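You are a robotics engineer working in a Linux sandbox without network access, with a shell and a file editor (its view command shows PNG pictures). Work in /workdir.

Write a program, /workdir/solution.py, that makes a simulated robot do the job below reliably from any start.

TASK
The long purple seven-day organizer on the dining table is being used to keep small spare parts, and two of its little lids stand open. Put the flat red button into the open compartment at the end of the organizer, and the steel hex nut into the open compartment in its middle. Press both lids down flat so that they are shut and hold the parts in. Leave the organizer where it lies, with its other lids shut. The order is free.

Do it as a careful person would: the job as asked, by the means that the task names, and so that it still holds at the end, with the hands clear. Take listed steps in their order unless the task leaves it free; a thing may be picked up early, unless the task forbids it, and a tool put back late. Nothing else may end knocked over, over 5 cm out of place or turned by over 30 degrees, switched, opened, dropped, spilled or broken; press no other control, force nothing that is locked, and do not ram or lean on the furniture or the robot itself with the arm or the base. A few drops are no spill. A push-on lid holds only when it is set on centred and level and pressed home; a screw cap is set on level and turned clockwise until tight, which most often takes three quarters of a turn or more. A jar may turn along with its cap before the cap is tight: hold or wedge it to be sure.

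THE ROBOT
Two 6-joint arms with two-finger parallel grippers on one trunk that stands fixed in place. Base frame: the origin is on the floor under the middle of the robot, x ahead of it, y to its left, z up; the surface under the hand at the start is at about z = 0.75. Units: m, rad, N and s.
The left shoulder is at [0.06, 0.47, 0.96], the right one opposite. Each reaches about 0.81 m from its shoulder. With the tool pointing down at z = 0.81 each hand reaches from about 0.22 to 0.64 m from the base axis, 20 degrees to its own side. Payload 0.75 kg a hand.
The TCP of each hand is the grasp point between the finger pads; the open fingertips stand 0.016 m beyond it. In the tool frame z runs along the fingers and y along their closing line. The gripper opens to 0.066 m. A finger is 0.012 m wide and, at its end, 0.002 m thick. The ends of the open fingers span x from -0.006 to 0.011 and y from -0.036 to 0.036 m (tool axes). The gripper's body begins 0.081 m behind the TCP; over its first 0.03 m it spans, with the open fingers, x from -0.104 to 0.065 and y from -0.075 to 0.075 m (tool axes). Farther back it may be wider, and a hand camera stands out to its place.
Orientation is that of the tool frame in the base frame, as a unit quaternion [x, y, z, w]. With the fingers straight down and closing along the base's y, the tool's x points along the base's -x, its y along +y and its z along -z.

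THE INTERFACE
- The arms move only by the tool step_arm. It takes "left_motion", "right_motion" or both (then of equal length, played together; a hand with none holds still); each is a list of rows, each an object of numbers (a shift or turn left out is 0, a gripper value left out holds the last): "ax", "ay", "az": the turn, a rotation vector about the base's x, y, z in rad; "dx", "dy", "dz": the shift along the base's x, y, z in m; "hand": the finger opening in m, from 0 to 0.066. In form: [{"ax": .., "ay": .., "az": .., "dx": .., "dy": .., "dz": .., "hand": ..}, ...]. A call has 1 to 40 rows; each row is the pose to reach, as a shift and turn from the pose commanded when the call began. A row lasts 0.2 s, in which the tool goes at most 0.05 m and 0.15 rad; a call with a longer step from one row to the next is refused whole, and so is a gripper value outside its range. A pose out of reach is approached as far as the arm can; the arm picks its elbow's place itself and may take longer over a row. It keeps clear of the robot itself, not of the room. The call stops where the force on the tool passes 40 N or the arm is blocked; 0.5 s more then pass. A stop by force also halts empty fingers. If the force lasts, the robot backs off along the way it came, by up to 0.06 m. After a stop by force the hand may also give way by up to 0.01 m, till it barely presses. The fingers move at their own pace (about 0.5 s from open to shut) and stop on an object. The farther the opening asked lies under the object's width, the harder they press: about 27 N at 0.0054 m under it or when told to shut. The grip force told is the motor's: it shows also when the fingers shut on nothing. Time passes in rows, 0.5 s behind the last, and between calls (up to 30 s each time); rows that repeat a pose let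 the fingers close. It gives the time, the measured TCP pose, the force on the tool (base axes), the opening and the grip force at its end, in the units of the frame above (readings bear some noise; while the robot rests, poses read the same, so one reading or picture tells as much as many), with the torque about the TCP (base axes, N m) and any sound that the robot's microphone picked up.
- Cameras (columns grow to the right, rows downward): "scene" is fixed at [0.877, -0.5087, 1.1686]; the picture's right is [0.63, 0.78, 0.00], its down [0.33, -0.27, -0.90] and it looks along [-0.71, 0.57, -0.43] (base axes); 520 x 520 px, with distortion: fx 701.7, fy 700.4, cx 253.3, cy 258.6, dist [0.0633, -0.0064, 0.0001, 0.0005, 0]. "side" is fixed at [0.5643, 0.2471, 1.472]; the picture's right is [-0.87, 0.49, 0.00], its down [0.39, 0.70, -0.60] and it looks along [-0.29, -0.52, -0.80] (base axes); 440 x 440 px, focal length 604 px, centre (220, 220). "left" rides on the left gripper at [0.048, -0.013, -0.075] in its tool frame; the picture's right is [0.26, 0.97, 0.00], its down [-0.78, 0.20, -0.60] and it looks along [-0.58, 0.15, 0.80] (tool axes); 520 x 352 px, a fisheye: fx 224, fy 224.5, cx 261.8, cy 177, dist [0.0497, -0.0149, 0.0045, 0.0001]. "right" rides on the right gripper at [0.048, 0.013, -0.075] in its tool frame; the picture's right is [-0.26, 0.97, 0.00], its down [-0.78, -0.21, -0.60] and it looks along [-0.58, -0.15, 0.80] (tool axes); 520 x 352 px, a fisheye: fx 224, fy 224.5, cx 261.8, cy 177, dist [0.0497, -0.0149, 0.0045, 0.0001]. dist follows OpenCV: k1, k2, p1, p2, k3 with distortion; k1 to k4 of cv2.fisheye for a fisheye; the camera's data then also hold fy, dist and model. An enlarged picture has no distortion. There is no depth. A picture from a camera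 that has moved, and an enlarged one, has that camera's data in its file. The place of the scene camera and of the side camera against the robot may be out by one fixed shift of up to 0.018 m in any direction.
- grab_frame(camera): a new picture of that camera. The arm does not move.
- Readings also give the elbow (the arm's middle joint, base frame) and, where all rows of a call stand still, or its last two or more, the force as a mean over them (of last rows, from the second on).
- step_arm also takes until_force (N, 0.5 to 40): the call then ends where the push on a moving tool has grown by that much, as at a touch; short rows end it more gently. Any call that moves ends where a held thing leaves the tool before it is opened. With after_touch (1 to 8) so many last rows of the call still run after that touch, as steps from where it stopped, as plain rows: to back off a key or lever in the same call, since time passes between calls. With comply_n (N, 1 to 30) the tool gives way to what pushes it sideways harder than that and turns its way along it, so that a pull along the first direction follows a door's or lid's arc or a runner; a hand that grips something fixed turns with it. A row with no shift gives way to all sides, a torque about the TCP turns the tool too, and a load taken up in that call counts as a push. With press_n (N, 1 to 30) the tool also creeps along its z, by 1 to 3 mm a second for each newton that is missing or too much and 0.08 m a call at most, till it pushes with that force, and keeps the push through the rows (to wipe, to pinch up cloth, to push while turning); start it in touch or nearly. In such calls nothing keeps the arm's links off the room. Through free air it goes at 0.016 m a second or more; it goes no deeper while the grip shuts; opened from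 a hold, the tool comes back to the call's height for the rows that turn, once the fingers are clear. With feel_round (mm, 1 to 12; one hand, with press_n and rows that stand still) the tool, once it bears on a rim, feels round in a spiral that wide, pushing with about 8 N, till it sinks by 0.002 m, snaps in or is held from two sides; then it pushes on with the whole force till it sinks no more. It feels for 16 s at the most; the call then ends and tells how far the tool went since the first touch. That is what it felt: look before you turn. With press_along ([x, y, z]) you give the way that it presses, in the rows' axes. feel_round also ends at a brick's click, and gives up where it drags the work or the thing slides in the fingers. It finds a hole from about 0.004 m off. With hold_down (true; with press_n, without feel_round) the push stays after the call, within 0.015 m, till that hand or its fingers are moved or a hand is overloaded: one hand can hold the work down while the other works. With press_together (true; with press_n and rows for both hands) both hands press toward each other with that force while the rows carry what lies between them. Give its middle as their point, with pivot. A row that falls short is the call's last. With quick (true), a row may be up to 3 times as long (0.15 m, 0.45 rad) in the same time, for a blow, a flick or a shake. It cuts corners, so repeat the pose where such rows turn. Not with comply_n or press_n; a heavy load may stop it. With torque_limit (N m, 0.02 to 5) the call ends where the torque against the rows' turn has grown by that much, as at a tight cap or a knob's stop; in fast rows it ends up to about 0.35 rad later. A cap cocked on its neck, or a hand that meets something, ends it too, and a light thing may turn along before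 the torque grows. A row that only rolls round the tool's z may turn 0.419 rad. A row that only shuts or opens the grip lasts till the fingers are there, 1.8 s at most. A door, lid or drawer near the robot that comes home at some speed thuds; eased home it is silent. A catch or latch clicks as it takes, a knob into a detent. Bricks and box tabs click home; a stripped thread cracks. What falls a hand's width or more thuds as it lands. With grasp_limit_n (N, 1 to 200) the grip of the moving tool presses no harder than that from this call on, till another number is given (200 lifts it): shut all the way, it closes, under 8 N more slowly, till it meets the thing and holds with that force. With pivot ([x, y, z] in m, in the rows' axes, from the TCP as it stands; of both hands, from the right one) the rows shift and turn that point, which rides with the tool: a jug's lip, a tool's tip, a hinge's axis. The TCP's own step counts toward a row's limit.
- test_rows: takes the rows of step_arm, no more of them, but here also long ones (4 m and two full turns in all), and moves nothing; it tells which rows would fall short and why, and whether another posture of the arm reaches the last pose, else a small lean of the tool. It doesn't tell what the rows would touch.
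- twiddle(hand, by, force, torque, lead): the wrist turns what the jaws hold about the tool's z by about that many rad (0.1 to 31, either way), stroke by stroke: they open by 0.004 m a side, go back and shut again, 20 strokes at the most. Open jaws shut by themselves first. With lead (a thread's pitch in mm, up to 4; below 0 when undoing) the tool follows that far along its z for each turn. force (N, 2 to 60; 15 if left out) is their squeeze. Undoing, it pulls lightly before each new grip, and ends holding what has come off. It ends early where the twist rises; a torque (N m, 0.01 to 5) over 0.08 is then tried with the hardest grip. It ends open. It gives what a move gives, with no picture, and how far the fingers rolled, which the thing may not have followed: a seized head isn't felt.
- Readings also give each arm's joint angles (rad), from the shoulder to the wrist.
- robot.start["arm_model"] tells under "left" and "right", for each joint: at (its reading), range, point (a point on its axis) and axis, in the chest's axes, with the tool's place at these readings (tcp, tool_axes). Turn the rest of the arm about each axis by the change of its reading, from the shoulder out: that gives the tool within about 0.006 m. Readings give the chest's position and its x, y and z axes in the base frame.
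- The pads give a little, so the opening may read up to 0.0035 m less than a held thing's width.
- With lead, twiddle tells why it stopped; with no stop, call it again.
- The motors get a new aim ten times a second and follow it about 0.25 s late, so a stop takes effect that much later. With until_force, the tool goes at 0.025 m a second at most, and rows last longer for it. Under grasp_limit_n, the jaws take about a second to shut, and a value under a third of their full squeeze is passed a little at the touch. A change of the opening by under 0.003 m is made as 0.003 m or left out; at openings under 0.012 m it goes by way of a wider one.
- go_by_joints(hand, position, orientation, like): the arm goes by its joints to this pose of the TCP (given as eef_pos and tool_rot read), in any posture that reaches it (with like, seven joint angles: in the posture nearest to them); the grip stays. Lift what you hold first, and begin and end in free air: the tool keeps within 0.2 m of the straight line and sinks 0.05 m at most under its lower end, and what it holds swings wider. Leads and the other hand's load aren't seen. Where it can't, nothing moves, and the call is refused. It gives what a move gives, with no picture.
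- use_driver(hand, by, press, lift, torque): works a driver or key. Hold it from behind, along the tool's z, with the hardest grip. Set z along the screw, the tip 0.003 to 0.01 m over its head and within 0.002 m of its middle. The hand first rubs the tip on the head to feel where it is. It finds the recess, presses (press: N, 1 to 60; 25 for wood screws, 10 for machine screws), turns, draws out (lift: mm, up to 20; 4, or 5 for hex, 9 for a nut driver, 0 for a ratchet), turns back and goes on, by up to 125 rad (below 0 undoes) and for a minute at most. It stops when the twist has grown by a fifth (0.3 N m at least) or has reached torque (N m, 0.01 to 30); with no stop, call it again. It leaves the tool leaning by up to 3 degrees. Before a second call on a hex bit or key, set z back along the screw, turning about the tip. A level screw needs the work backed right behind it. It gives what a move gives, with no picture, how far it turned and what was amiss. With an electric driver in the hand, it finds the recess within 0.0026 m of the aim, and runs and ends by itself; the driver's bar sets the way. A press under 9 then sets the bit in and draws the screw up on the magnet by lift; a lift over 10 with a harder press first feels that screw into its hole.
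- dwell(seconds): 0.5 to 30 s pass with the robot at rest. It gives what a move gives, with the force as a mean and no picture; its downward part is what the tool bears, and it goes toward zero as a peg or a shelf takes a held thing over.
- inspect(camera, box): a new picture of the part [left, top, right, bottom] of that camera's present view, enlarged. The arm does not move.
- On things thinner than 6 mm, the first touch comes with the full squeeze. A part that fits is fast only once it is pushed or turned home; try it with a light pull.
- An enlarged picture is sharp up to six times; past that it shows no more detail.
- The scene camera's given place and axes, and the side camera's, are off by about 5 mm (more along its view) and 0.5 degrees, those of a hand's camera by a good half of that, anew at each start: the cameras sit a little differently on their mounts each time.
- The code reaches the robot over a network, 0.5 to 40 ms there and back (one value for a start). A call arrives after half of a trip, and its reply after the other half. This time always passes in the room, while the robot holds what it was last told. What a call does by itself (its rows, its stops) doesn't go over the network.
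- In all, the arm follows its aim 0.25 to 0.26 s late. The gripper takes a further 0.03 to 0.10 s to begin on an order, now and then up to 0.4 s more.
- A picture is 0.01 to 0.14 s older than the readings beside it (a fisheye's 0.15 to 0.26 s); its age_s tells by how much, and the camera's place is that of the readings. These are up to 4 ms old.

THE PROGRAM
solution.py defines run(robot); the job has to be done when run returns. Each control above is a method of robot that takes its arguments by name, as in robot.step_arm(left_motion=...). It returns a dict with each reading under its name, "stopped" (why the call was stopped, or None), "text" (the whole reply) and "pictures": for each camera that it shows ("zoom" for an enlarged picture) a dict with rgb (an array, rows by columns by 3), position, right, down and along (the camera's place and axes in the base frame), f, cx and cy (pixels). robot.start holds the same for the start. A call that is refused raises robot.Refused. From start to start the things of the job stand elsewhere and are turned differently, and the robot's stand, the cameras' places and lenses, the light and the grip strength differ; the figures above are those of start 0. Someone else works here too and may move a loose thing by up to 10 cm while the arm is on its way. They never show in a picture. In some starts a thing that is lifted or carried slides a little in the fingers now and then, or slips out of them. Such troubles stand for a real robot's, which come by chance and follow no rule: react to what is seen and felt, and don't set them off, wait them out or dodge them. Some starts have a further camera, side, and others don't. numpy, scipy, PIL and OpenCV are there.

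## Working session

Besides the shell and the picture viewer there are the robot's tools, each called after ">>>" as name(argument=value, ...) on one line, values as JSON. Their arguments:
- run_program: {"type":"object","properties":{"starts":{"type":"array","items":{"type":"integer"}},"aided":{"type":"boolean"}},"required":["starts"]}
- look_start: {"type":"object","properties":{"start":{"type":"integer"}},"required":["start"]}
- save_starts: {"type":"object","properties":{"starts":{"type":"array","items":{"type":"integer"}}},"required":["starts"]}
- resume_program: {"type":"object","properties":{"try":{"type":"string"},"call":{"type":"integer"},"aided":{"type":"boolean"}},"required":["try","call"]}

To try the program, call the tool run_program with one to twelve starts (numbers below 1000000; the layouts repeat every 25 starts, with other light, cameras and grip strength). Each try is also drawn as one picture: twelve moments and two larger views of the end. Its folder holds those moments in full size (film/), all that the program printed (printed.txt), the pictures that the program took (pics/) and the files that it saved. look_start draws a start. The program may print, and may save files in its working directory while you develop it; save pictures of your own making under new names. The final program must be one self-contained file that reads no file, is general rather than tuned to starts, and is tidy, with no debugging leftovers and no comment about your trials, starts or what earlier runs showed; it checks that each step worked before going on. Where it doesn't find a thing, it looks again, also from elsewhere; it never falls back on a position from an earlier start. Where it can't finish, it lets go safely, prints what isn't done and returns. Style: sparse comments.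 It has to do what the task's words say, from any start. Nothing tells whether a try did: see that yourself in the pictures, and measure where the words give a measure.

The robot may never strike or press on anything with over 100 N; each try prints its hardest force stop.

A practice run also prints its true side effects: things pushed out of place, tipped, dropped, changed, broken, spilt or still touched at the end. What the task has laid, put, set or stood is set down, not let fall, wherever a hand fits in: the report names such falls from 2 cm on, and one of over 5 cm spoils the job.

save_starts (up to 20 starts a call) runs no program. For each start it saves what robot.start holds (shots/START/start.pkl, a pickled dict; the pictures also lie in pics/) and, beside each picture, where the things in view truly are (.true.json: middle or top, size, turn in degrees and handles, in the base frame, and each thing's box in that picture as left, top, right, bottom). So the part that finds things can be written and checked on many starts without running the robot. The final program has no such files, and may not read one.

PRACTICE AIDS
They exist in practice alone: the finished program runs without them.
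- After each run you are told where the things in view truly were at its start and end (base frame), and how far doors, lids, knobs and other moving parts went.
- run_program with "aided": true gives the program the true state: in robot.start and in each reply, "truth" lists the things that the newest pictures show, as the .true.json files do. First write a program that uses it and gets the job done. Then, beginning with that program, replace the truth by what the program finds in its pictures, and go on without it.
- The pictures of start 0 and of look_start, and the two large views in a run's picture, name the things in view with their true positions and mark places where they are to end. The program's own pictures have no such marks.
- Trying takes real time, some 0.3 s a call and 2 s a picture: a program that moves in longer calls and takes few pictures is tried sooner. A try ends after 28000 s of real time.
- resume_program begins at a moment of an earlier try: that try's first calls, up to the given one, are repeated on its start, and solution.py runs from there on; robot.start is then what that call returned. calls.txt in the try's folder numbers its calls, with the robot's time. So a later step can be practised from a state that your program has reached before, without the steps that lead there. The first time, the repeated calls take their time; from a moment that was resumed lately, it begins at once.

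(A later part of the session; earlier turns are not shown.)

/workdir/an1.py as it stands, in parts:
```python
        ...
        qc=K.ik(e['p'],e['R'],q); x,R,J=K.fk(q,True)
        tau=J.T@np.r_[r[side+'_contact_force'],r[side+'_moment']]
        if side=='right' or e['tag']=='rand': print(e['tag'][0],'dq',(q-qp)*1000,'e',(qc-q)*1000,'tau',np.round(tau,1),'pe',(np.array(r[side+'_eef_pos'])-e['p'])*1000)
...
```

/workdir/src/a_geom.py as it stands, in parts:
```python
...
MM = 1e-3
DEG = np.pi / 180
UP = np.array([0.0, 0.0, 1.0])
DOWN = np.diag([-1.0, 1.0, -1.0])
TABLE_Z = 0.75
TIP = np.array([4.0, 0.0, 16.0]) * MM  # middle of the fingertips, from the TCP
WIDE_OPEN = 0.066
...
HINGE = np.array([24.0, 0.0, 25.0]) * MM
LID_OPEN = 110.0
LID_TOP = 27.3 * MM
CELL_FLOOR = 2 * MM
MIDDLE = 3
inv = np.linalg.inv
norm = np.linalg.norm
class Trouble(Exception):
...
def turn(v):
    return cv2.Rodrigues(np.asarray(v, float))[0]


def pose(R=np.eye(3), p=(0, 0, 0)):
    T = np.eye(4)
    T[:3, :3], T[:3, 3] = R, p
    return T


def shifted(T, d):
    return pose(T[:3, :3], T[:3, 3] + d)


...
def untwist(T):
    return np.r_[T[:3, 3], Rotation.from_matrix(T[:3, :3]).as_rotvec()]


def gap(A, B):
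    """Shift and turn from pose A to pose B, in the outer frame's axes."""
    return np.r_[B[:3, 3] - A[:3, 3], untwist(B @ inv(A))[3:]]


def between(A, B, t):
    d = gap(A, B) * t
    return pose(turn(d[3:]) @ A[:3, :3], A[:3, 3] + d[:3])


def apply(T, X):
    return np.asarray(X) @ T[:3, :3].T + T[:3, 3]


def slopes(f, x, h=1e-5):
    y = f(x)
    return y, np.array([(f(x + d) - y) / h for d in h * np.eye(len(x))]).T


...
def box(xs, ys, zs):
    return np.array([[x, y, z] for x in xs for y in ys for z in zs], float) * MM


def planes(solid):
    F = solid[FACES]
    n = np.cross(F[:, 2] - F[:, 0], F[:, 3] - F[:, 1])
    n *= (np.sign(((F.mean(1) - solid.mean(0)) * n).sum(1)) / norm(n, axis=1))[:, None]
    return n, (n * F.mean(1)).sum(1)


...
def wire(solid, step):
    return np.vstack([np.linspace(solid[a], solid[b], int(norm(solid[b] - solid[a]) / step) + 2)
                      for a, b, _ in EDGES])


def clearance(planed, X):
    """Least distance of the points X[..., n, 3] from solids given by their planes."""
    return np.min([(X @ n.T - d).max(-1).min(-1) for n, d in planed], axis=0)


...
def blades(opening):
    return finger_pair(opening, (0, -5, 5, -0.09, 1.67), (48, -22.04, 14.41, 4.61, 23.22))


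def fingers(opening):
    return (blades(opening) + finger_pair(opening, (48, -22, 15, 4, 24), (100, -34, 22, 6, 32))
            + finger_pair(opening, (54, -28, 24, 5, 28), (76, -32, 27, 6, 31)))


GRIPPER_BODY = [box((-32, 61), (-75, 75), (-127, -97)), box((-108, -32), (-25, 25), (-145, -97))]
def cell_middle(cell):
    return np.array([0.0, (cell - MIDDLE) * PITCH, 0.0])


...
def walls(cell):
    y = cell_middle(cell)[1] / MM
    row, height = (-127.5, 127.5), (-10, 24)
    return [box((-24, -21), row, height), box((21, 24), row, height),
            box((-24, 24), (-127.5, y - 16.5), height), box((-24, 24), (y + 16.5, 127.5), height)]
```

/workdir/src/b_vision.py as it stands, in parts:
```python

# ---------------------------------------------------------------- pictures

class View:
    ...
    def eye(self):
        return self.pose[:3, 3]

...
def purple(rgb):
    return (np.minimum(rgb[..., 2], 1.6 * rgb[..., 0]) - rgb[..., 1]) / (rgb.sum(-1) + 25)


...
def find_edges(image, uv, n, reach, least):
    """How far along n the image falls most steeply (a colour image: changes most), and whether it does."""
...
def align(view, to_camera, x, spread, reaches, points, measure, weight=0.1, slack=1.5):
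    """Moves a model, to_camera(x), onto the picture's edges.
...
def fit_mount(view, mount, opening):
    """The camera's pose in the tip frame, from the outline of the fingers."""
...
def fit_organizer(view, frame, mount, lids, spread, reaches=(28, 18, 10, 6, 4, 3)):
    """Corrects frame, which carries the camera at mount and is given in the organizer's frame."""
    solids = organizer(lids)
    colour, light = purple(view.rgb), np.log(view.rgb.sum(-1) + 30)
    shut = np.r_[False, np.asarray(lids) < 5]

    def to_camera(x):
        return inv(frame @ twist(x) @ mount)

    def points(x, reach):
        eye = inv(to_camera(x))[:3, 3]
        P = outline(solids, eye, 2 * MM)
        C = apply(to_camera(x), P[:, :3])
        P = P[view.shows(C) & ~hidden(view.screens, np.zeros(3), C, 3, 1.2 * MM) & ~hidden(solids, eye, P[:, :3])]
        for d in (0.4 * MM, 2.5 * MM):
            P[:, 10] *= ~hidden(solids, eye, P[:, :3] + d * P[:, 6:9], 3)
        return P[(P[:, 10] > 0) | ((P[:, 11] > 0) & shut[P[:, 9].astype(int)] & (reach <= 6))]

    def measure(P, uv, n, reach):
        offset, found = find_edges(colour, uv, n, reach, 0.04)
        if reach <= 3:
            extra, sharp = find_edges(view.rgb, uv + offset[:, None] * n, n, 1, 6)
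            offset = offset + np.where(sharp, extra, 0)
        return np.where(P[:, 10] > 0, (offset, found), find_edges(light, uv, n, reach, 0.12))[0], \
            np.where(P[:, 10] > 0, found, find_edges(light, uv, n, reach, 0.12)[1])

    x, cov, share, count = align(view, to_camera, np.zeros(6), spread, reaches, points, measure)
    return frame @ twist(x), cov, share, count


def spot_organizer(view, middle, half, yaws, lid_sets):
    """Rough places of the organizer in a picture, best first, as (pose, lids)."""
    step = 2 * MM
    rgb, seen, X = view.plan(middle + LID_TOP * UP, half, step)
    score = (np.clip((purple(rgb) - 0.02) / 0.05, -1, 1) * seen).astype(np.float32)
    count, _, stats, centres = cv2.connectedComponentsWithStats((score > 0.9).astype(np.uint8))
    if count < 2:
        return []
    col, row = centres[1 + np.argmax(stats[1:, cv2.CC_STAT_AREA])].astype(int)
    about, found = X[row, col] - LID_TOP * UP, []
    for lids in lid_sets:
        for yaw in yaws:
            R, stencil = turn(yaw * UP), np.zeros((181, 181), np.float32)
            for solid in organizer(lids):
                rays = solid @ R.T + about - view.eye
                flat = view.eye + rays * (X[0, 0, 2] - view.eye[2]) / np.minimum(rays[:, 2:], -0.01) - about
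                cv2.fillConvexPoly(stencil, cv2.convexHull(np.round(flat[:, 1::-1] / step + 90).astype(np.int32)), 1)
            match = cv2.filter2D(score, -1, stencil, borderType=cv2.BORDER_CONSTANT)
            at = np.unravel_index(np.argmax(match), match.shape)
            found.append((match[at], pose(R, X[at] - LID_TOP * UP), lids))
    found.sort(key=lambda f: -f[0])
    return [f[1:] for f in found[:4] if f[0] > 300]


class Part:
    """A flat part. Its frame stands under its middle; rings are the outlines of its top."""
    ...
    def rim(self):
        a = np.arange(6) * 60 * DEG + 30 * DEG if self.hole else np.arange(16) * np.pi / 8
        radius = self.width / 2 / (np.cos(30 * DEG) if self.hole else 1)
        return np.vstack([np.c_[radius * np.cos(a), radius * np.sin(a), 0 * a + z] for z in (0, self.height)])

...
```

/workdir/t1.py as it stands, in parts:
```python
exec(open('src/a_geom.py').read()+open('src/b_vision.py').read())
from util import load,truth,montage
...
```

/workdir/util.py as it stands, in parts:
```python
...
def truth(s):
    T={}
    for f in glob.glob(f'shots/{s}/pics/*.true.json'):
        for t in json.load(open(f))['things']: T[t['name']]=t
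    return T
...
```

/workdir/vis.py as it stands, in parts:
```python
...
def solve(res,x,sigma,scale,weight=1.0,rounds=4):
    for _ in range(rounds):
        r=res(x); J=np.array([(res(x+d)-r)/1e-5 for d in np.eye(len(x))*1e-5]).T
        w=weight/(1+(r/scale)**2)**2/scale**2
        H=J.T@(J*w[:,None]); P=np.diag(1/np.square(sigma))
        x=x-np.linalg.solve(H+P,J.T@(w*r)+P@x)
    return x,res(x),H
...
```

```bash
cd /workdir; python3 - <<'E'
s=open('src/b_vision.py').read()
old=s[s.index("    score = (np.clip((purple(rgb)"):s.index("    for lids in lid_sets:")]
new='''    colour = purple(rgb)
    at = np.unravel_index(np.argmax(cv2.blur((colour - 0.05).clip(0, 0.15) * seen, (31, 31))), seen.shape)
    near = tuple(slice(max(0, i - 130), i + 130) for i in at)
    score = (np.clip((colour - 0.02) / 0.05, -1, 1) * seen)[near].astype(np.float32)
    about, X, found = X[at] - LID_TOP * UP, X[near], []
'''
s=s.replace(old,new)
old=s[s.index("        return np.where(P[:, 10] > 0, (offset"):s.index("    x, cov, share, count = align(view, to_camera, np.zeros(6), spread, reaches, points, measure)")]
new='''        inner = P[:, 10] == 0
        if inner.any():
            offset[inner], found[inner] = find_edges(light, uv[inner], n[inner], reach, 0.12)
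        return offset, found

'''
s=s.replace(old,new)
open('src/b_vision.py','w').write(s)
E
cat > src/c_hand.py <<'E'

# ---------------------------------------------------------------- the arms

class Belief:
    """Kalman filter over the organizer's place (x, y, z, yaw) and each hand's reading error."""
    ERROR = {'left': slice(4, 11), 'right': slice(11, 18)}  # shift, turn, roll about the fingers

    def __init__(self):
        self.x = np.zeros(18)
        self.cov = np.diag(np.square([1, 1, 1, 1] + 2 * ([6 * MM] * 3 + [2 * DEG] * 3 + [4 * DEG])))

    def organizer(self, x=None):
        x = self.x if x is None else x
        return pose(turn(x[3] * UP), x[:3])

    def set_organizer(self, T, spread):
        self.x[:4] = *T[:3, 3], np.arctan2(T[1, 0], T[0, 0])
        self.cov[:4] = self.cov[:, :4] = 0
        self.cov[:4, :4] = np.diag(np.square(spread))

    def loosen_organizer(self, shift, yaw):
        self.cov[:4, :4] += np.diag(np.square([shift, shift, 0, yaw]))

    def true(self, side, read, x=None):
        e = (self.x if x is None else x)[self.ERROR[side]]
        return pose(turn(e[3:6]) @ read[:3, :3] @ turn(e[6] * UP), read[:3, 3] + e[:3])

    def read(self, side, true):
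        e = self.x[self.ERROR[side]]
        return pose(turn(-e[3:6]) @ true[:3, :3] @ turn(-e[6] * UP), true[:3, 3] - e[:3])

    def moved(self, side, way):
        shift, angle = norm(way[:3]), norm(way[3:])
        grow = [0.3 * MM + 0.015 * shift + 1.5 * MM * angle] * 3 + [(0.2 + 3 * shift + 0.5 * angle) * DEG] * 3 + [0]
        self.cov[self.ERROR[side], self.ERROR[side]] += np.diag(np.square(grow))

    def observe(self, side, read, seen, cov):
        """seen is the tip frame as measured in the organizer's frame."""
        miss, J = slopes(lambda x: untwist(inv(seen) @ inv(self.organizer(x)) @ self.true(side, read, x)), self.x)
        noise = cov + np.diag(np.square([0.15 * MM] * 3 + [0.2 * DEG] * 3))
        if miss @ np.linalg.solve(J @ self.cov @ J.T + noise, miss) > 30:
            self.loosen_organizer(norm(miss[:3]), norm(miss[3:]))
            self.moved(side, np.r_[0.1, np.zeros(5)])
        gain = self.cov @ J.T @ inv(J @ self.cov @ J.T + noise)
        self.x = self.x - gain @ miss
        self.cov = self.cov - gain @ J @ self.cov


class Hand:
    """One arm. Poses are those of the tip frame; commands lead them by each joint's friction."""
    JOINTS = [0, 1, 3, 4, 5, 6]
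    SHOULDER = 1
    STRETCH = 0.590  # farthest from shoulder to wrist at which the arm still steers well

    def __init__(self, robot, side, belief):
        self.robot, self.side, self.belief = robot, side, belief
        model, chest = robot.start['arm_model'][side], np.array(robot.start['chest position'])
        self.at = np.array(model['at'])[self.JOINTS]
        self.limits = np.array(model['range'])[self.JOINTS]
        self.points = np.array(model['point'])[self.JOINTS] + chest
        self.axes = np.array(model['axis'])[self.JOINTS]
        self.axes /= norm(self.axes, axis=1)[:, None]
        R = Rotation.from_matrix(np.array(model['tool_axes']).T).as_matrix()
        self.home = pose(R, chest + model['tcp'] + R @ TIP)
        self.wrist = apply(inv(self.home), self.points[4])
        self.take(robot.start)
        self.command = self.read
        self.heading = np.zeros(6)
        self.lag = np.zeros((6, 2))  # per joint: learnt steady lag and learnt extra friction
        self.lag_cov = np.array([np.diag([0.01 ** 2, s ** 2]) for s in (0.002, 0.003, 0.003, 0.002, 0.002, 0.002)])
        self.mount, self.mount_share = None, 0.0
        self.held = None  # the part's frame in the tip frame

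    def fk(self, q):
        T, axes, points = np.eye(4), [], []
        for axis, point, angle in zip(self.axes, self.points, q - self.at):
            axes.append(T[:3, :3] @ axis)
            points.append(apply(T, point))
            R = turn(axis * angle)
            T = T @ pose(R, point - R @ point)
        T = T @ self.home
        return T, np.vstack([np.cross(axes, T[:3, 3] - np.array(points)).T, np.array(axes).T])

    def ik(self, goal, q, stiffness=0.2, locked=()):
        """stiffness weighs a radian of turn against a metre; a low one lets the tool lean instead."""
        q, weight = np.array(q, float), np.r_[1, 1, 1, [stiffness] * 3]
        for _ in range(25):
            T, J = self.fk(q)
            J = J * weight[:, None]
            J[:, list(locked)] = 0
            step = np.linalg.solve(J.T @ J + 1e-6 * np.eye(6), J.T @ (gap(T, goal) * weight))
            q += step * min(1, 0.3 / (np.abs(step).max() + 1e-12))
            q[2] = max(q[2], 0.35)
            if np.abs(step).max() < 1e-5:
                break
        return q

    def take(self, reply):
        self.reply = reply
        q = np.array(reply[self.side + '_joint angles'])[self.JOINTS]
        T, J = self.fk(q)
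        miss = reply[self.side + '_eef_pos'] - apply(T, -TIP)
        self.q = q + np.linalg.solve(J[:3].T @ J[:3] + 0.01 * np.eye(6), J[:3].T @ miss)
        self.read = self.fk(self.q)[0]
        self.opening = reply[self.side + '_gripper_width']

    @property
    def tip(self):
        return self.belief.true(self.side, self.read)

    def stretch(self, T):
        return norm(apply(self.belief.read(self.side, T), self.wrist) - self.points[1])

    def reaches(self, T):
        if not 0.25 < self.stretch(T) < self.STRETCH:
            return False
        goal = self.belief.read(self.side, T)
        q = self.ik(goal, self.at)
        return bool(norm(gap(self.fk(q)[0], goal)) < 0.002 and q[4] > 0.25
                    and (q > self.limits[:, 0] + 0.2).all() and (q < self.limits[:, 1] - 0.2).all())

    def lead(self, q, heading):
        """How far a joint's command must lead it; the shoulder's friction grows with its load."""
        load = 0.05 * (norm((apply(self.fk(q)[0], self.wrist) - self.points[1])[:2]) - 0.12)
        friction = np.array([0.003, load, 0.006, 0.002, 0.003, 0.003]) + self.lag[:, 1]
        return self.lag[:, 0] - [0, load, 0, 0, 0, 0] + heading * friction.clip(0)

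    def learn(self, before, wanted):
        miss = self.ik(self.command, self.q) - self.q - self.lead(self.q, self.heading)
        for j in range(6):
            self.lag_cov[j, 0, 0] += (0.001 + 0.01 * norm(self.q - before)) ** 2
            if max(self.heading[j] * (self.q[j] - before[j]), abs(wanted[j] - before[j])) > 0.0015:
                h, P = np.array([1, self.heading[j]]), self.lag_cov[j]
                gain = P @ h / (h @ P @ h + 0.0015 ** 2)
                self.lag[j] += gain * miss[j]
                self.lag_cov[j] = P - np.outer(gain, h @ P)

    def send(self, commands, opening=None, **options):
        """Plays commanded poses, with rows put in where a step would be too long."""
        tcp = pose(p=-TIP)
        poses = [self.command]
        for T in commands:
            last = poses[-1]
            way = gap(last @ tcp, T @ tcp)
            count = int(max(norm(way[:3]) / 0.045, norm(way[3:]) / 0.14)) + 1
            poses += [between(last, T, (k + 1) / count) for k in range(count)]
        before = self.read
        for first in range(1, len(poses), 40):
            rows = [dict(zip(('dx', 'dy', 'dz', 'ax', 'ay', 'az'), map(float, gap(self.command @ tcp, T @ tcp))))
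                    for T in poses[first:first + 40]]
            if opening is not None:
                rows = [dict(row, hand=float(opening)) for row in rows]
            self.take(self.robot.step_arm(**{self.side + '_motion': rows}, **options))
            self.command = poses[first:first + 40][-1]
            if self.reply['stopped'] or options:
                self.command = self.read
                self.heading[:] = 0
                self.lag_cov[:, 0, 0] += 0.01 ** 2
                break
        self.belief.moved(self.side, gap(before, self.read))
        return not self.reply['stopped']

    def move(self, goals, speed=0.1, opening=None, fine=False, touching=False):
        """Straight moves through the goals. A fine move leans the tool a little rather than reverse the shoulder."""
        path, last = [], self.read
        for goal in goals:
            goal = self.belief.read(self.side, goal)
            way = gap(last, goal)
            count = int(max(norm(way[:3]) / (0.2 * speed), norm(way[3:]) / 0.11)) + 1
            path += [between(last, goal, (k + 1) / count) for k in range(count)]
            last = goal
        q, anchor, before, commands = self.q, self.q.copy(), self.q, []
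        for T in path:
            ahead = self.ik(T, q, 0.03 if fine else 0.2)
            if fine and -0.02 < (ahead - q)[self.SHOULDER] * self.heading[self.SHOULDER] < 0:
                ahead = self.ik(T, q, 0.03, [self.SHOULDER])
            q = ahead
            turned = np.abs(q - anchor) > 0.0006
            self.heading[turned], anchor[turned] = np.sign(q - anchor)[turned], q[turned]
            commands.append(self.fk(q + self.lead(q, self.heading))[0])
        done = self.send(commands + commands[-1:] * 2, opening)
        if done and not touching:
            self.learn(before, q)
        return done

    def settle(self, goal, tolerance, tries=3):
        for _ in range(tries):
            if norm(gap(self.tip, goal)[:3]) < tolerance or not self.move([goal], 0.03, fine=True):
                break
        return norm(gap(self.tip, goal)[:3])

    def grip(self, opening):
        self.send([self.command] * 4, opening)

    def picture(self, part=None):
        if part is None:
            view = View(self.robot.grab_frame(camera=self.side)['pictures'][self.side])
        else:
            view = View(self.robot.inspect(camera=self.side, box=[int(v) for v in part])['pictures']['zoom'])
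        if self.mount is None:
            self.mount = inv(self.read) @ view.pose
        view.pose = self.tip @ self.mount
        view.screens = [apply(inv(self.mount), f) for f in fingers(self.opening)]
        return view

    def calibrate(self):
        """Finds the camera's place against the fingers."""
        if self.mount_share < 0.9:
            view = self.picture((160, 70, 360, 210))
            view.screens = []
            mount, share = fit_mount(view, self.mount, self.opening)
            note('mount', self.side, mount[:3, 3] / MM, share)
            if share > max(0.5, self.mount_share):
                self.mount, self.mount_share = mount, share

E
cat > src/d_job.py <<'E'

# ---------------------------------------------------------------- the job

def leaning(yaw, lean_x, lean_y):
    """The tool pointing down, turned by yaw, its tips then swung toward x and y (degrees)."""
    return turn(np.array([lean_y, -lean_x, 0]) * DEG) @ turn(yaw * DEG * UP) @ DOWN


def hand_points(opening):
    near = [wire(s, 1.5 * MM) for s in blades(opening)]
    return np.vstack(near + [wire(s, 12 * MM) for s in fingers(opening)[2:] + GRIPPER_BODY])


def seat(R, points, cell, spare):
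    """Lowest place of the tips, in the organizer's frame, that keeps the points off the cell's walls."""
    P = points @ R.T
    for z in np.arange(CELL_FLOOR + 0.5 * MM - P[:, 2].min(), 0.06, 0.5 * MM):
        height = P[:, 2] + z
        sunk, beside = P[height < 24.5 * MM], P[height < LID_TOP + 0.5 * MM]
        if not len(sunk):
            return cell_middle(cell) + z * UP - [*P[np.argmin(P[:, 2]), :2], 0]
        by_lid = (height < 0.082) & (np.abs(P[:, 1]) < 0.025)
        lid_room = 23.5 * MM + (height[by_lid] - HINGE[2]).clip(0) * np.tan((LID_OPEN - 90) * DEG) - P[by_lid, 0]
        low = np.array([-21 * MM - sunk[:, 0].min(),
                        max(-16.5 * MM - sunk[:, 1].min(), -19.2 * MM - beside[:, 1].min())])
        high = np.array([min(21 * MM - sunk[:, 0].max(), lid_room.min()),
                         min(16.5 * MM - sunk[:, 1].max(), 19.2 * MM - beside[:, 1].max())])
        if (high - low).min() >= 2 * spare:
            return cell_middle(cell) + np.r_[(low + high) / 2, z]


class Job:
    WIDE = (130, 0, 400, 270)
    CLOSE = (190, 50, 330, 190)

    def __init__(self, robot):
        self.robot, self.belief = robot, Belief()
        self.hands = [Hand(robot, side, self.belief) for side in ('left', 'right')]
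        self.lids = None
        self.button = Part('red button', 22 * MM, 4 * MM)
        self.nut = Part('hex nut', 19 * MM, 10 * MM, hole=10 * MM)

    @property
    def frame(self):
        return self.belief.organizer()

    # -- looking

    def search_organizer(self, view, lid_sets):
        """The organizer's pose as this picture shows it, its lids, and the share of edges that agree."""
        best = (0, None, None)
        for place, lids in spot_organizer(view, np.array([0.48, 0, TABLE_Z]), 0.4, np.arange(0, 360, 6) * DEG, lid_sets):
            seen, _, share, count = fit_organizer(view, np.eye(4), inv(place) @ view.pose, lids,
                                                  [0.02, 0.02, 0.01, 0.02, 0.02, 0.1], (10, 6, 4, 3))
            if share > 0.7 and count > max(best[0], 250):
                best = (count, place @ inv(seen), lids)
        return best[1:]

    def first_look(self):
        sets = [[LID_OPEN * (k in (MIDDLE, end)) for k in range(7)] for end in (6, 0)]
        for camera in ('scene', 'side'):
            if camera in self.robot.start['pictures']:
                view = View(self.robot.start['pictures'][camera])
                place, self.lids = self.search_organizer(view, sets)
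                if place is not None:
                    self.belief.set_organizer(place, [0.012, 0.012, 0.012, 0.7 * DEG])
                    self.belief.x[2] = TABLE_Z
                    return
        raise Trouble('the organizer was not found')

    def look(self, hand, part=WIDE, wide_search=False):
        """A picture from the hand; where it shows the organizer, the hand's pose is corrected by it."""
        view = hand.picture(part)
        if hand.held is not None:
            view.screens.append(apply(inv(hand.mount) @ hand.held, box((-12, 12), (-12, 12), (0, 10))))
        spread = [8 * MM] * 3 + [3 * DEG] * 3
        guess = inv(self.frame) @ hand.tip
        fit = fit_organizer(view, guess, hand.mount, self.lids, spread, (12, 8, 6, 4, 3))
        if fit[2] < 0.8:
            fit = max(fit, fit_organizer(view, guess, hand.mount, self.lids, spread), key=lambda f: f[2])
        if (fit[2] < 0.7 and fit[3] > 0) or wide_search:
            yaws = self.belief.x[3] + np.arange(-12, 13, 3) * DEG
            for place, _ in spot_organizer(view, self.frame[:3, 3], 0.24, yaws, [self.lids])[:2]:
                fit = max(fit, fit_organizer(view, inv(place) @ hand.tip, hand.mount, self.lids, spread,
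                                             (14, 10, 6, 4, 3)), key=lambda f: f[3])
        seen, cov, share, count = fit
        view.fixed = share > 0.65 and count > 90
        note('look', hand.side, 'share', share, count, 'jump', gap(guess, seen)[:3] / MM, gap(guess, seen)[3:] / DEG,
             'tip', seen[:3, 3] / MM)
        if view.fixed:
            self.belief.observe(hand.side, hand.read, seen, cov)
            view.pose = hand.tip @ hand.mount
        return view

    def find(self, part, view, middle, half):
        spread = [3 * MM, 3 * MM, 3 * MM, 1e-4, 1e-4, 0.15 if part.hole else 1e-4]
        for score, place in part.spot(view, middle, half):
            place, share, count = part.fit(view, place, spread)
            note('find', part.name, score, share, count, apply(inv(self.frame), place[:3, 3]) / MM)
            if score > 0.12 and share > 0.7 and count > 30:
                return place
        return None

    # -- moving

    def obstacles(self):
        """The organizer, and room for whatever stands behind it, in the organizer's frame."""
        return [planes(s) for s in organizer(self.lids) + [box((95, 400), (-400, 400), (0, 90))]]

    def room(self, T, points, obstacles=None):
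        return clearance(obstacles or self.obstacles(), apply(inv(self.frame) @ T, points))

    def travel(self, hand, goal, opening=None, speed=0.12):
        """To the goal, over the organizer where the straight way is not free."""
        start, obstacles = hand.tip, self.obstacles()
        points = hand_points(max(hand.opening, opening or 0))
        need = min(12 * MM, 0.7 * self.room(start, points), 0.7 * self.room(goal, points))
        for height in [0] + list(np.arange(0.05, 0.16, 0.015)):
            level = self.frame[2, 3] + height
            way = [start] + [shifted(T, (level - T[2, 3]) * UP) for T in (start, goal) if T[2, 3] < level] + [goal]
            if all(self.room(between(A, B, t), points, obstacles) > need
                   for A, B in zip(way, way[1:]) for t in np.linspace(0, 1, 16)):
                break
        return hand.move(way[1:], speed, opening)

    def park(self, hand):
        goal = pose(DOWN, (0.30, np.sign(hand.points[0, 1]) * 0.33, self.frame[2, 3] + 0.22))
        if norm(gap(hand.tip, goal)[:3]) > 0.04:
            self.travel(hand, goal)

    def use(self, hand):
        for other in self.hands:
            if other is not hand:
                self.park(other)

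    def least_lean(self, hand, spot, yaw=0):
        """A reachable pose of the tips at spot that leans away from the shoulder as little as it can."""
        out = (spot - hand.points[1])[:2]
        for lean in range(0, 52, 2):
            T = pose(self.frame[:3, :3] @ leaning(yaw, *(lean * self.frame[:2, :2].T @ out / norm(out))), spot)
            if hand.stretch(T) < hand.STRETCH - 2 * MM:
                break
        return T, lean

    def survey(self, hand):
        spot = apply(self.frame, [-0.05, 0, 0.17]) + [0, np.sign(hand.points[0, 1]) * 0.13, 0]
        self.use(hand)
        self.travel(hand, self.least_lean(hand, spot)[0], WIDE_OPEN)
        hand.calibrate()
        view = self.look(hand, None, wide_search=True)
        for part in (self.button, self.nut):
            place = self.find(part, view, apply(self.frame, [-0.05, 0, 0]), 0.3)
            if place is not None:
                part.place = place

    # -- picking

    def plan_grasp(self, hand, part):
        """Cheapest (cost, pose, opening) with both fingertips level on the table beside the part."""
        own = np.arctan2(part.place[1, 0], part.place[0, 0]) / DEG + 30 if part.hole else 0
        out = part.place[:2, 3] - hand.points[1, :2]
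        outward = np.arctan2(out[1], out[0]) / DEG
        options = []
        for yaw in own + np.arange(0, 360, 60 if part.hole else 15):
            twisted = abs((yaw - outward + 180) % 360 - 180)
            for lean in range(0, 44, 4):
                R = turn(yaw * DEG * UP) @ leaning(0, lean, 0)
                low = np.array([5 * MM, 0, 0]) @ R.T
                T = pose(R, part.place[:3, 3] - [*(low[:2] * min(1, lean / 30)), low[2]])
                if twisted < 130 and max(hand.stretch(shifted(T, z * UP)) for z in (0, 0.05)) < hand.STRETCH:
                    options += [(lean + 0.1 * twisted + extra, T, part.width + gape)
                                for gape, extra in ((14 * MM, 0), (8 * MM, 12))]
        obstacles = self.obstacles()
        for cost, T, opening in sorted(options, key=lambda o: o[0]):
            points = hand_points(opening)
            if min(self.room(shifted(T, z * UP), points, obstacles) for z in (0, 0.012, 0.025, 0.05)) > 4 * MM \
                    and hand.reaches(T):
                return cost, T, opening
        return None

    def refit(self, hand, part, level):
        """Measures the part afresh in an enlarged picture."""
        view = hand.picture(self.CLOSE)
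        place = self.find(part, view, np.r_[part.place[:2, 3], level], 0.02)
        if place is not None:
            part.place = place
        return place is not None

    def pick(self, hand, part):
        self.use(hand)
        for _ in range(4):
            plan = self.plan_grasp(hand, part)
            if plan is None:
                return False
            _, grasp, opening = plan
            self.travel(hand, shifted(grasp, 0.05 * UP), opening)
            hand.calibrate()
            place = self.find(part, self.look(hand), part.place[:3, 3], 0.12)
            if place is None:
                part.place = None
                return False
            moved, part.place = norm((place - part.place)[:2, 3]), place
            if moved < 0.02:
                break
        if not self.refit(hand, part, part.place[2, 3]):
            return False
        _, grasp, opening = self.plan_grasp(hand, part)
        offset = grasp[:3, 3] - part.place[:3, 3]
        hand.move([shifted(grasp, 0.04 * UP), shifted(grasp, 0.016 * UP)], 0.05, opening)
        self.look(hand)
        if not self.refit(hand, part, part.place[2, 3]):
            return False
        grasp = pose(grasp[:3, :3], part.place[:3, 3] + offset)
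        hand.move([shifted(grasp, 6 * MM * UP)], 0.03, fine=True)
        note('above', gap(grasp, hand.tip)[:3] / MM, gap(grasp, hand.tip)[3:] / DEG)
        hand.settle(shifted(grasp, 5 * MM * UP), 1.6 * MM, 2)
        hand.move([shifted(grasp, -3 * MM * UP)], 0.02, fine=True, touching=True)
        note('down', gap(grasp, hand.tip)[:3] / MM, gap(grasp, hand.tip)[3:] / DEG, hand.reply[hand.side + '_contact_force'])
        self.refit(hand, part, part.place[2, 3])
        note('in tip', apply(inv(hand.tip), part.place[:3, 3]) / MM)
        hand.grip(0.0)
        note('grip', hand.opening, hand.reply[hand.side + '_finger_force'])
        hand.held = inv(hand.tip) @ part.place
        hand.held[1, 3] = 0
        hand.move([shifted(hand.tip, 0.015 * UP)], 0.03)
        return self.holds(hand, part)

    def holds(self, hand, part):
        if hand.opening < part.width - 6 * MM:
            hand.held = None
            return False
        view = hand.picture(self.CLOSE)
        place, share, count = part.fit(view, hand.tip @ hand.held, [2 * MM] * 3 + [0.05, 0.05, 0.15 if part.hole else 1e-4])
        note('held', hand.opening, share, count, (inv(hand.tip) @ place)[:3, 3] / MM)
        if share > 0.6:
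            hand.held = inv(hand.tip) @ place
        return True

    # -- placing

    def plan_seat(self, hand, part, cell, held):
        """Cheapest (cost, pose in the organizer's frame), the fingers closing across the organizer."""
        points = np.vstack([hand_points(part.width + 3 * MM), apply(held, part.rim())])
        options = []
        for yaw in (90, -90):
            for lean_x in range(4, 36, 4):
                for lean_y in range(-32, 36, 4):
                    R = leaning(yaw, lean_x, lean_y)
                    if hand.stretch(self.frame @ pose(R, cell_middle(cell) + 0.02 * UP)) < hand.STRETCH:
                        T = pose(R, seat(R, points, cell, 1.5 * MM))
                        fall = apply(T @ held, part.height / 2 * UP)[2] - part.height / 2 - CELL_FLOOR
                        tilt = np.arccos((T @ held)[2, 2].clip(-1, 1)) / DEG
                        twisted = (self.frame @ T)[1, 0] * hand.points[0, 1] < 0
                        options.append((2 * fall / MM + 0.3 * np.hypot(lean_x, lean_y) + 0.2 * tilt + 6 * twisted, T))
        for cost, T in sorted(options, key=lambda o: o[0]):
            if self.room(self.frame @ T, wire(GRIPPER_BODY[1], 0.01)) > 5 * MM and hand.reaches(self.frame @ T):
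                return cost, T
        return None

    def put(self, hand, part, cell):
        _, T = self.plan_seat(hand, part, cell, hand.held)
        R = T[:3, :3]
        note('seat', T[:3, 3] / MM, R[:, 2])

        def aim():
            points = np.vstack([hand_points(part.width + 3 * MM), apply(hand.held, part.rim())])
            now = (inv(self.frame) @ hand.tip)[:3, :3]
            return pose(now, seat(now, points, cell, 1.5 * MM)), (points @ now.T)[:, 2].min()

        lowest = (np.vstack([hand_points(part.width), apply(hand.held, part.rim())]) @ R.T)[:, 2].min()
        over = pose(R, np.r_[T[:2, 3], LID_TOP + 12 * MM - lowest])
        hand.move([shifted(hand.tip, (self.frame[2, 3] + 0.04 - hand.tip[2, 3]) * UP)], 0.05)
        self.travel(hand, self.frame @ shifted(over, [-0.045, 0, 3 * MM]), speed=0.08)
        self.look(hand)
        if not self.holds(hand, part):
            return False
        hand.move([self.frame @ over], 0.05)
        for height in (LID_TOP + 3 * MM, 21 * MM):
            self.look(hand)
            if not self.holds(hand, part):
                return False
            T, lowest = aim()
            goal = self.frame @ pose(T[:3, :3], np.r_[T[:2, 3], max(T[2, 3], height - lowest)])
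            hand.move([goal], 0.03, fine=True)
            note('step', gap(goal, hand.tip)[:3] / MM)
            hand.settle(goal, 1 * MM, 2)
        self.look(hand)
        T, lowest = aim()
        hand.move([self.frame @ T], 0.02, fine=True, touching=True)
        note('seated', T[:3, 3] / MM, gap(self.frame @ T, hand.tip)[:3] / MM)
        self.look(hand)
        self.holds(hand, part)
        note('part at', apply(inv(self.frame) @ hand.tip, hand.held[:3, 3]) / MM)
        hand.grip(part.width + 3 * MM)
        hand.held = None
        self.look(hand)
        hand.move([shifted(hand.tip, 0.004 * UP), shifted(hand.tip, 0.035 * UP)], 0.03)
        self.look(hand)
        return True

    # -- lids

    def lid_pose(self, hand, cell, angle, off=0.0):
        """The shut fingers against the lid's back while it stands at this angle."""
        a = angle * DEG
        along, outward = np.array([-np.cos(a), 0, np.sin(a)]), np.array([np.sin(a), 0, np.cos(a)])
        radius = np.interp(angle, (0, LID_OPEN), (39 * MM, 45 * MM))
        corner = cell_middle(cell) + HINGE + radius * along + (2.3 * MM + off) * outward
        T, lean = self.least_lean(hand, apply(self.frame, corner + [0.015 * np.sin(a) + 0.005, 0, 0]))
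        R = self.frame[:3, :3].T @ T[:3, :3]
        P = np.vstack([wire(s, 1 * MM) for s in blades(0)]) @ R.T
        P -= P[np.argmin(P @ outward + 0.8 * P[:, 2])] * [1, 0, 1]
        origin = corner - (np.vstack([wire(s, 1 * MM) for s in blades(0)]) @ R.T - P)[0]
        on_lid = P @ along < 58 * MM - radius
        return self.frame @ pose(R, origin - (P[on_lid] @ outward).min() * outward), lean

    def shut(self, cell):
        hand = min(self.hands, key=lambda h: self.lid_pose(h, cell, LID_OPEN)[1])
        self.use(hand)
        behind, lean = self.lid_pose(hand, cell, LID_OPEN, 8 * MM)
        note('lid', hand.side, lean)
        self.travel(hand, shifted(behind, 0.035 * UP), 0.0)
        self.look(hand)
        hand.move([self.lid_pose(hand, cell, LID_OPEN, 8 * MM)[0]], 0.04)
        self.look(hand)
        for angles in ((110, 100, 90, 80), (70, 60, 50, 40), (30, 20, 10)):
            hand.move([self.lid_pose(hand, cell, a)[0] for a in angles], 0.04, touching=True)
            self.lids[cell] = angles[-1]
            self.look(hand)
            note('arc', angles[-1], hand.reply[hand.side + '_contact_force'], hand.reply['text'].count('ound'))
        down = self.lid_pose(hand, cell, 0)[0]
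        hand.move([down], 0.02, fine=True, touching=True)
        self.lids[cell] = 0
        for k in range(6):
            self.look(hand)
            note('press', gap(down, hand.tip)[:3] / MM, gap(down, hand.tip)[3:] / DEG, hand.reply[hand.side + '_contact_force'],
                 hand.reply[hand.side + '_moment'], (hand.ik(hand.command, hand.q) - hand.q) * 1000, [k for k in hand.reply if 'sound' in k or 'click' in k])
            if not hand.send([shifted(hand.command, -4 * MM * UP)] * 2):
                break
        hand.move([shifted(hand.tip, 0.05 * UP)], 0.05)
        self.look(hand)

    def run(self):
        self.first_look()
        end = 6 if self.lids[6] else 0
        for hand in self.hands:
            self.survey(hand)
        for part, cell in ((self.nut, MIDDLE), (self.button, end)):
            for _ in range(2):
                if part.place is None:
                    for hand in self.hands:
                        self.survey(hand)
                costs = []
                for hand in self.hands:
                    grasp = self.plan_grasp(hand, part)
                    place = grasp and self.plan_seat(hand, part, cell, inv(grasp[1]) @ part.place)
                    costs.append(grasp[0] + place[0] if place else np.inf)
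                note('costs', part.name, np.array(costs))
                hand = self.hands[int(np.argmin(costs))]
                if self.pick(hand, part) and self.put(hand, part, cell):
                    break
            self.shut(cell)
        for hand in self.hands:
            self.park(hand)


def run(robot):
    Job(robot).run()
E
cat > src/z_dev.py <<'E'


import pickle, time, traceback
np.set_printoptions(precision=1, suppress=True, linewidth=200)
CALLS = []
def note(*a):
    print(f'[{len(CALLS)}]', *[(round(float(x), 4 if abs(x) < 0.1 else 2) if isinstance(x, (float, np.floating)) else str(x).replace('  ', ' ').replace('  ', ' ').replace('[ ', '[')) for x in a])
class Spy:
    def __init__(s, robot): s.robot = robot; s.start = robot.start; s.Refused = robot.Refused
    def __getattr__(s, name):
        def call(**k):
            r = getattr(s.robot, name)(**k); CALLS.append((name, k, r))
            if r.get('stopped'): note('STOPPED', r['stopped'])
            for line in r['text'].split('\n'):
                if 'sound' in line or 'click' in line or 'thud' in line: note('TEXT', line)
            return r
        return call
_run = run
def run(robot):
    try: _run(Spy(robot))
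    except Exception: print(traceback.format_exc())
    if not hasattr(robot, 'replay'): pickle.dump((robot.start, CALLS), open('log.pkl', 'wb'))
E
cat > build.sh <<'E'
cat src/a_geom.py src/b_vision.py src/c_hand.py src/d_job.py src/z_dev.py > solution.py; python3 -m py_compile solution.py
E
cat > dry.py <<'E'
# kinematic stand-in: catches plain errors before a real try
import sys; from util import *
import solution as S
from solution import *
def dry(s):
    st=load(s);T=truth(s)
    class R: start=st; Refused=Exception
    J=Job(R); o=T['evening pill organizer']['centre']; J.belief.set_organizer(pose(p=[o[0],o[1],.75]),[.01]*4); J.lids=[0,0,0,110,0,0,110]
    out=f'{s}'
    for P,n,cell in((J.nut,'hex nut',3),(J.button,'lost button',6)):
        c=T[n]['centre']; P.place=pose(turn(T[n]['yaw']*DEG*UP),[c[0],c[1],.75])
        for h in J.hands:
            g=J.plan_grasp(h,P); p=g and J.plan_seat(h,P,cell,inv(g[1])@P.place)
            if p: out+=f' | {n[0]} {h.side[0]} g{g[0]:.0f} lean{np.arccos(-g[1][2,2])/DEG:.0f} s{p[0]:.0f} lean{np.arcsin(p[1][:2,2])/DEG} fall{(p[1]@inv(g[1])@P.place)[2,3]/MM-2:.0f}'
        out+=' lid'+str([J.lid_pose(h,cell,110,0.008)[1] for h in J.hands])
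    print(out)
for s in range(15): dry(s)
E
sh build.sh; time python3 dry.py
```

```text
0 | h r g2 lean0 s17 lean[4. 0.] fall7 lid[50, 8] | l l g8 lean8 s57 lean[ 22.7 -30.9] fall19 | l r g1 lean0 s32 lean[12.   7.9] fall13 lid[44, 24]
1 | h r g3 lean0 s17 lean[4. 0.] fall7 lid[50, 0] | l l g0 lean0 s38 lean[ 11.8 -15.9] fall14 | l r g24 lean24 s29 lean[8. 8.] fall11 lid[28, 18]
2 | h r g0 lean0 s17 lean[4. 0.] fall7 lid[50, 2] | l l g0 lean0 s35 lean[ 11.9 -11.9] fall13 | l r g4 lean4 s29 lean[8. 8.] fall12 lid[26, 20]
3 | h r g4 lean0 s17 lean[4. 0.] fall7 lid[50, 0] | l l g16 lean16 s68 lean[ 30.1 -30.1] fall24 | l r g1 lean0 s24 lean[4. 0.] fall11 lid[46, 6]
4 | h r g1 lean0 s17 lean[4. 0.] fall7 lid[50, 4] | l r g9 lean8 s26 lean[4. 8.] fall11 lid[50, 20]
5 | h r g3 lean0 s17 lean[4. 0.] fall7 lid[46, 4] | l l g0 lean0 s32 lean[12.  -7.9] fall13 | l r g32 lean32 s33 lean[ 7.9 15.9] fall12 lid[22, 24]
6 | h r g2 lean0 s22 lean[8. 8.] fall8 lid[50, 20] | l l g1 lean0 s35 lean[ 11.9 -11.9] fall13 | l r g16 lean16 s50 lean[19.2 27.4] fall18 lid[26, 40]
7 lid[36, 50] | l l g5 lean4 s26 lean[8. 0.] fall11 lid[20, 50]
8 | h r g25 lean24 s19 lean[4. 0.] fall7 lid[44, 6] | l l g0 lean0 s30 lean[ 8. -8.] fall12 | l r g32 lean32 s33 lean[ 7.9 15.9] fall12 lid[20, 26]
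9 | h r g1 lean0 s17 lean[4. 0.] fall7 lid[50, 12] | l l g16 lean16 s45 lean[ 15.4 -27.6] fall16 | l r g1 lean0 s42 lean[11.8 19.8] fall15 lid[36, 30]
10 | h r g5 lean0 s18 lean[4. 4.] fall8 lid[50, 18] | l l g4 lean4 s37 lean[ 11.8 -15.9] fall14 | l r g25 lean24 s43 lean[15.4 27.6] fall15 lid[30, 38]
11 | h r g1 lean0 s18 lean[4. 4.] fall8 lid[50, 16] | l l g18 lean16 s34 lean[ 11.8 -15.9] fall13 | l r g14 lean12 s43 lean[15.5 23.7] fall15 lid[28, 34]
12 | h r g1 lean0 s17 lean[4. 0.] fall7 lid[50, 0] | l l g0 lean0 s40 lean[  7.8 -19.9] fall15 | l r g0 lean0 s28 lean[8. 4.] fall12 lid[28, 18]
13 | h r g1 lean0 s17 lean[4. 0.] fall7 lid[48, 12] | l l g0 lean0 s33 lean[  7.9 -12. ] fall13 | l r g20 lean20 s36 lean[11.8 19.8] fall13 lid[24, 32]
14 lid[36, 50] | l l g0 lean0 s25 lean[ 4. -4.] fall11 lid[20, 50]
real	0m10.873s
user	0m10.281s
sys	0m0.118s
```

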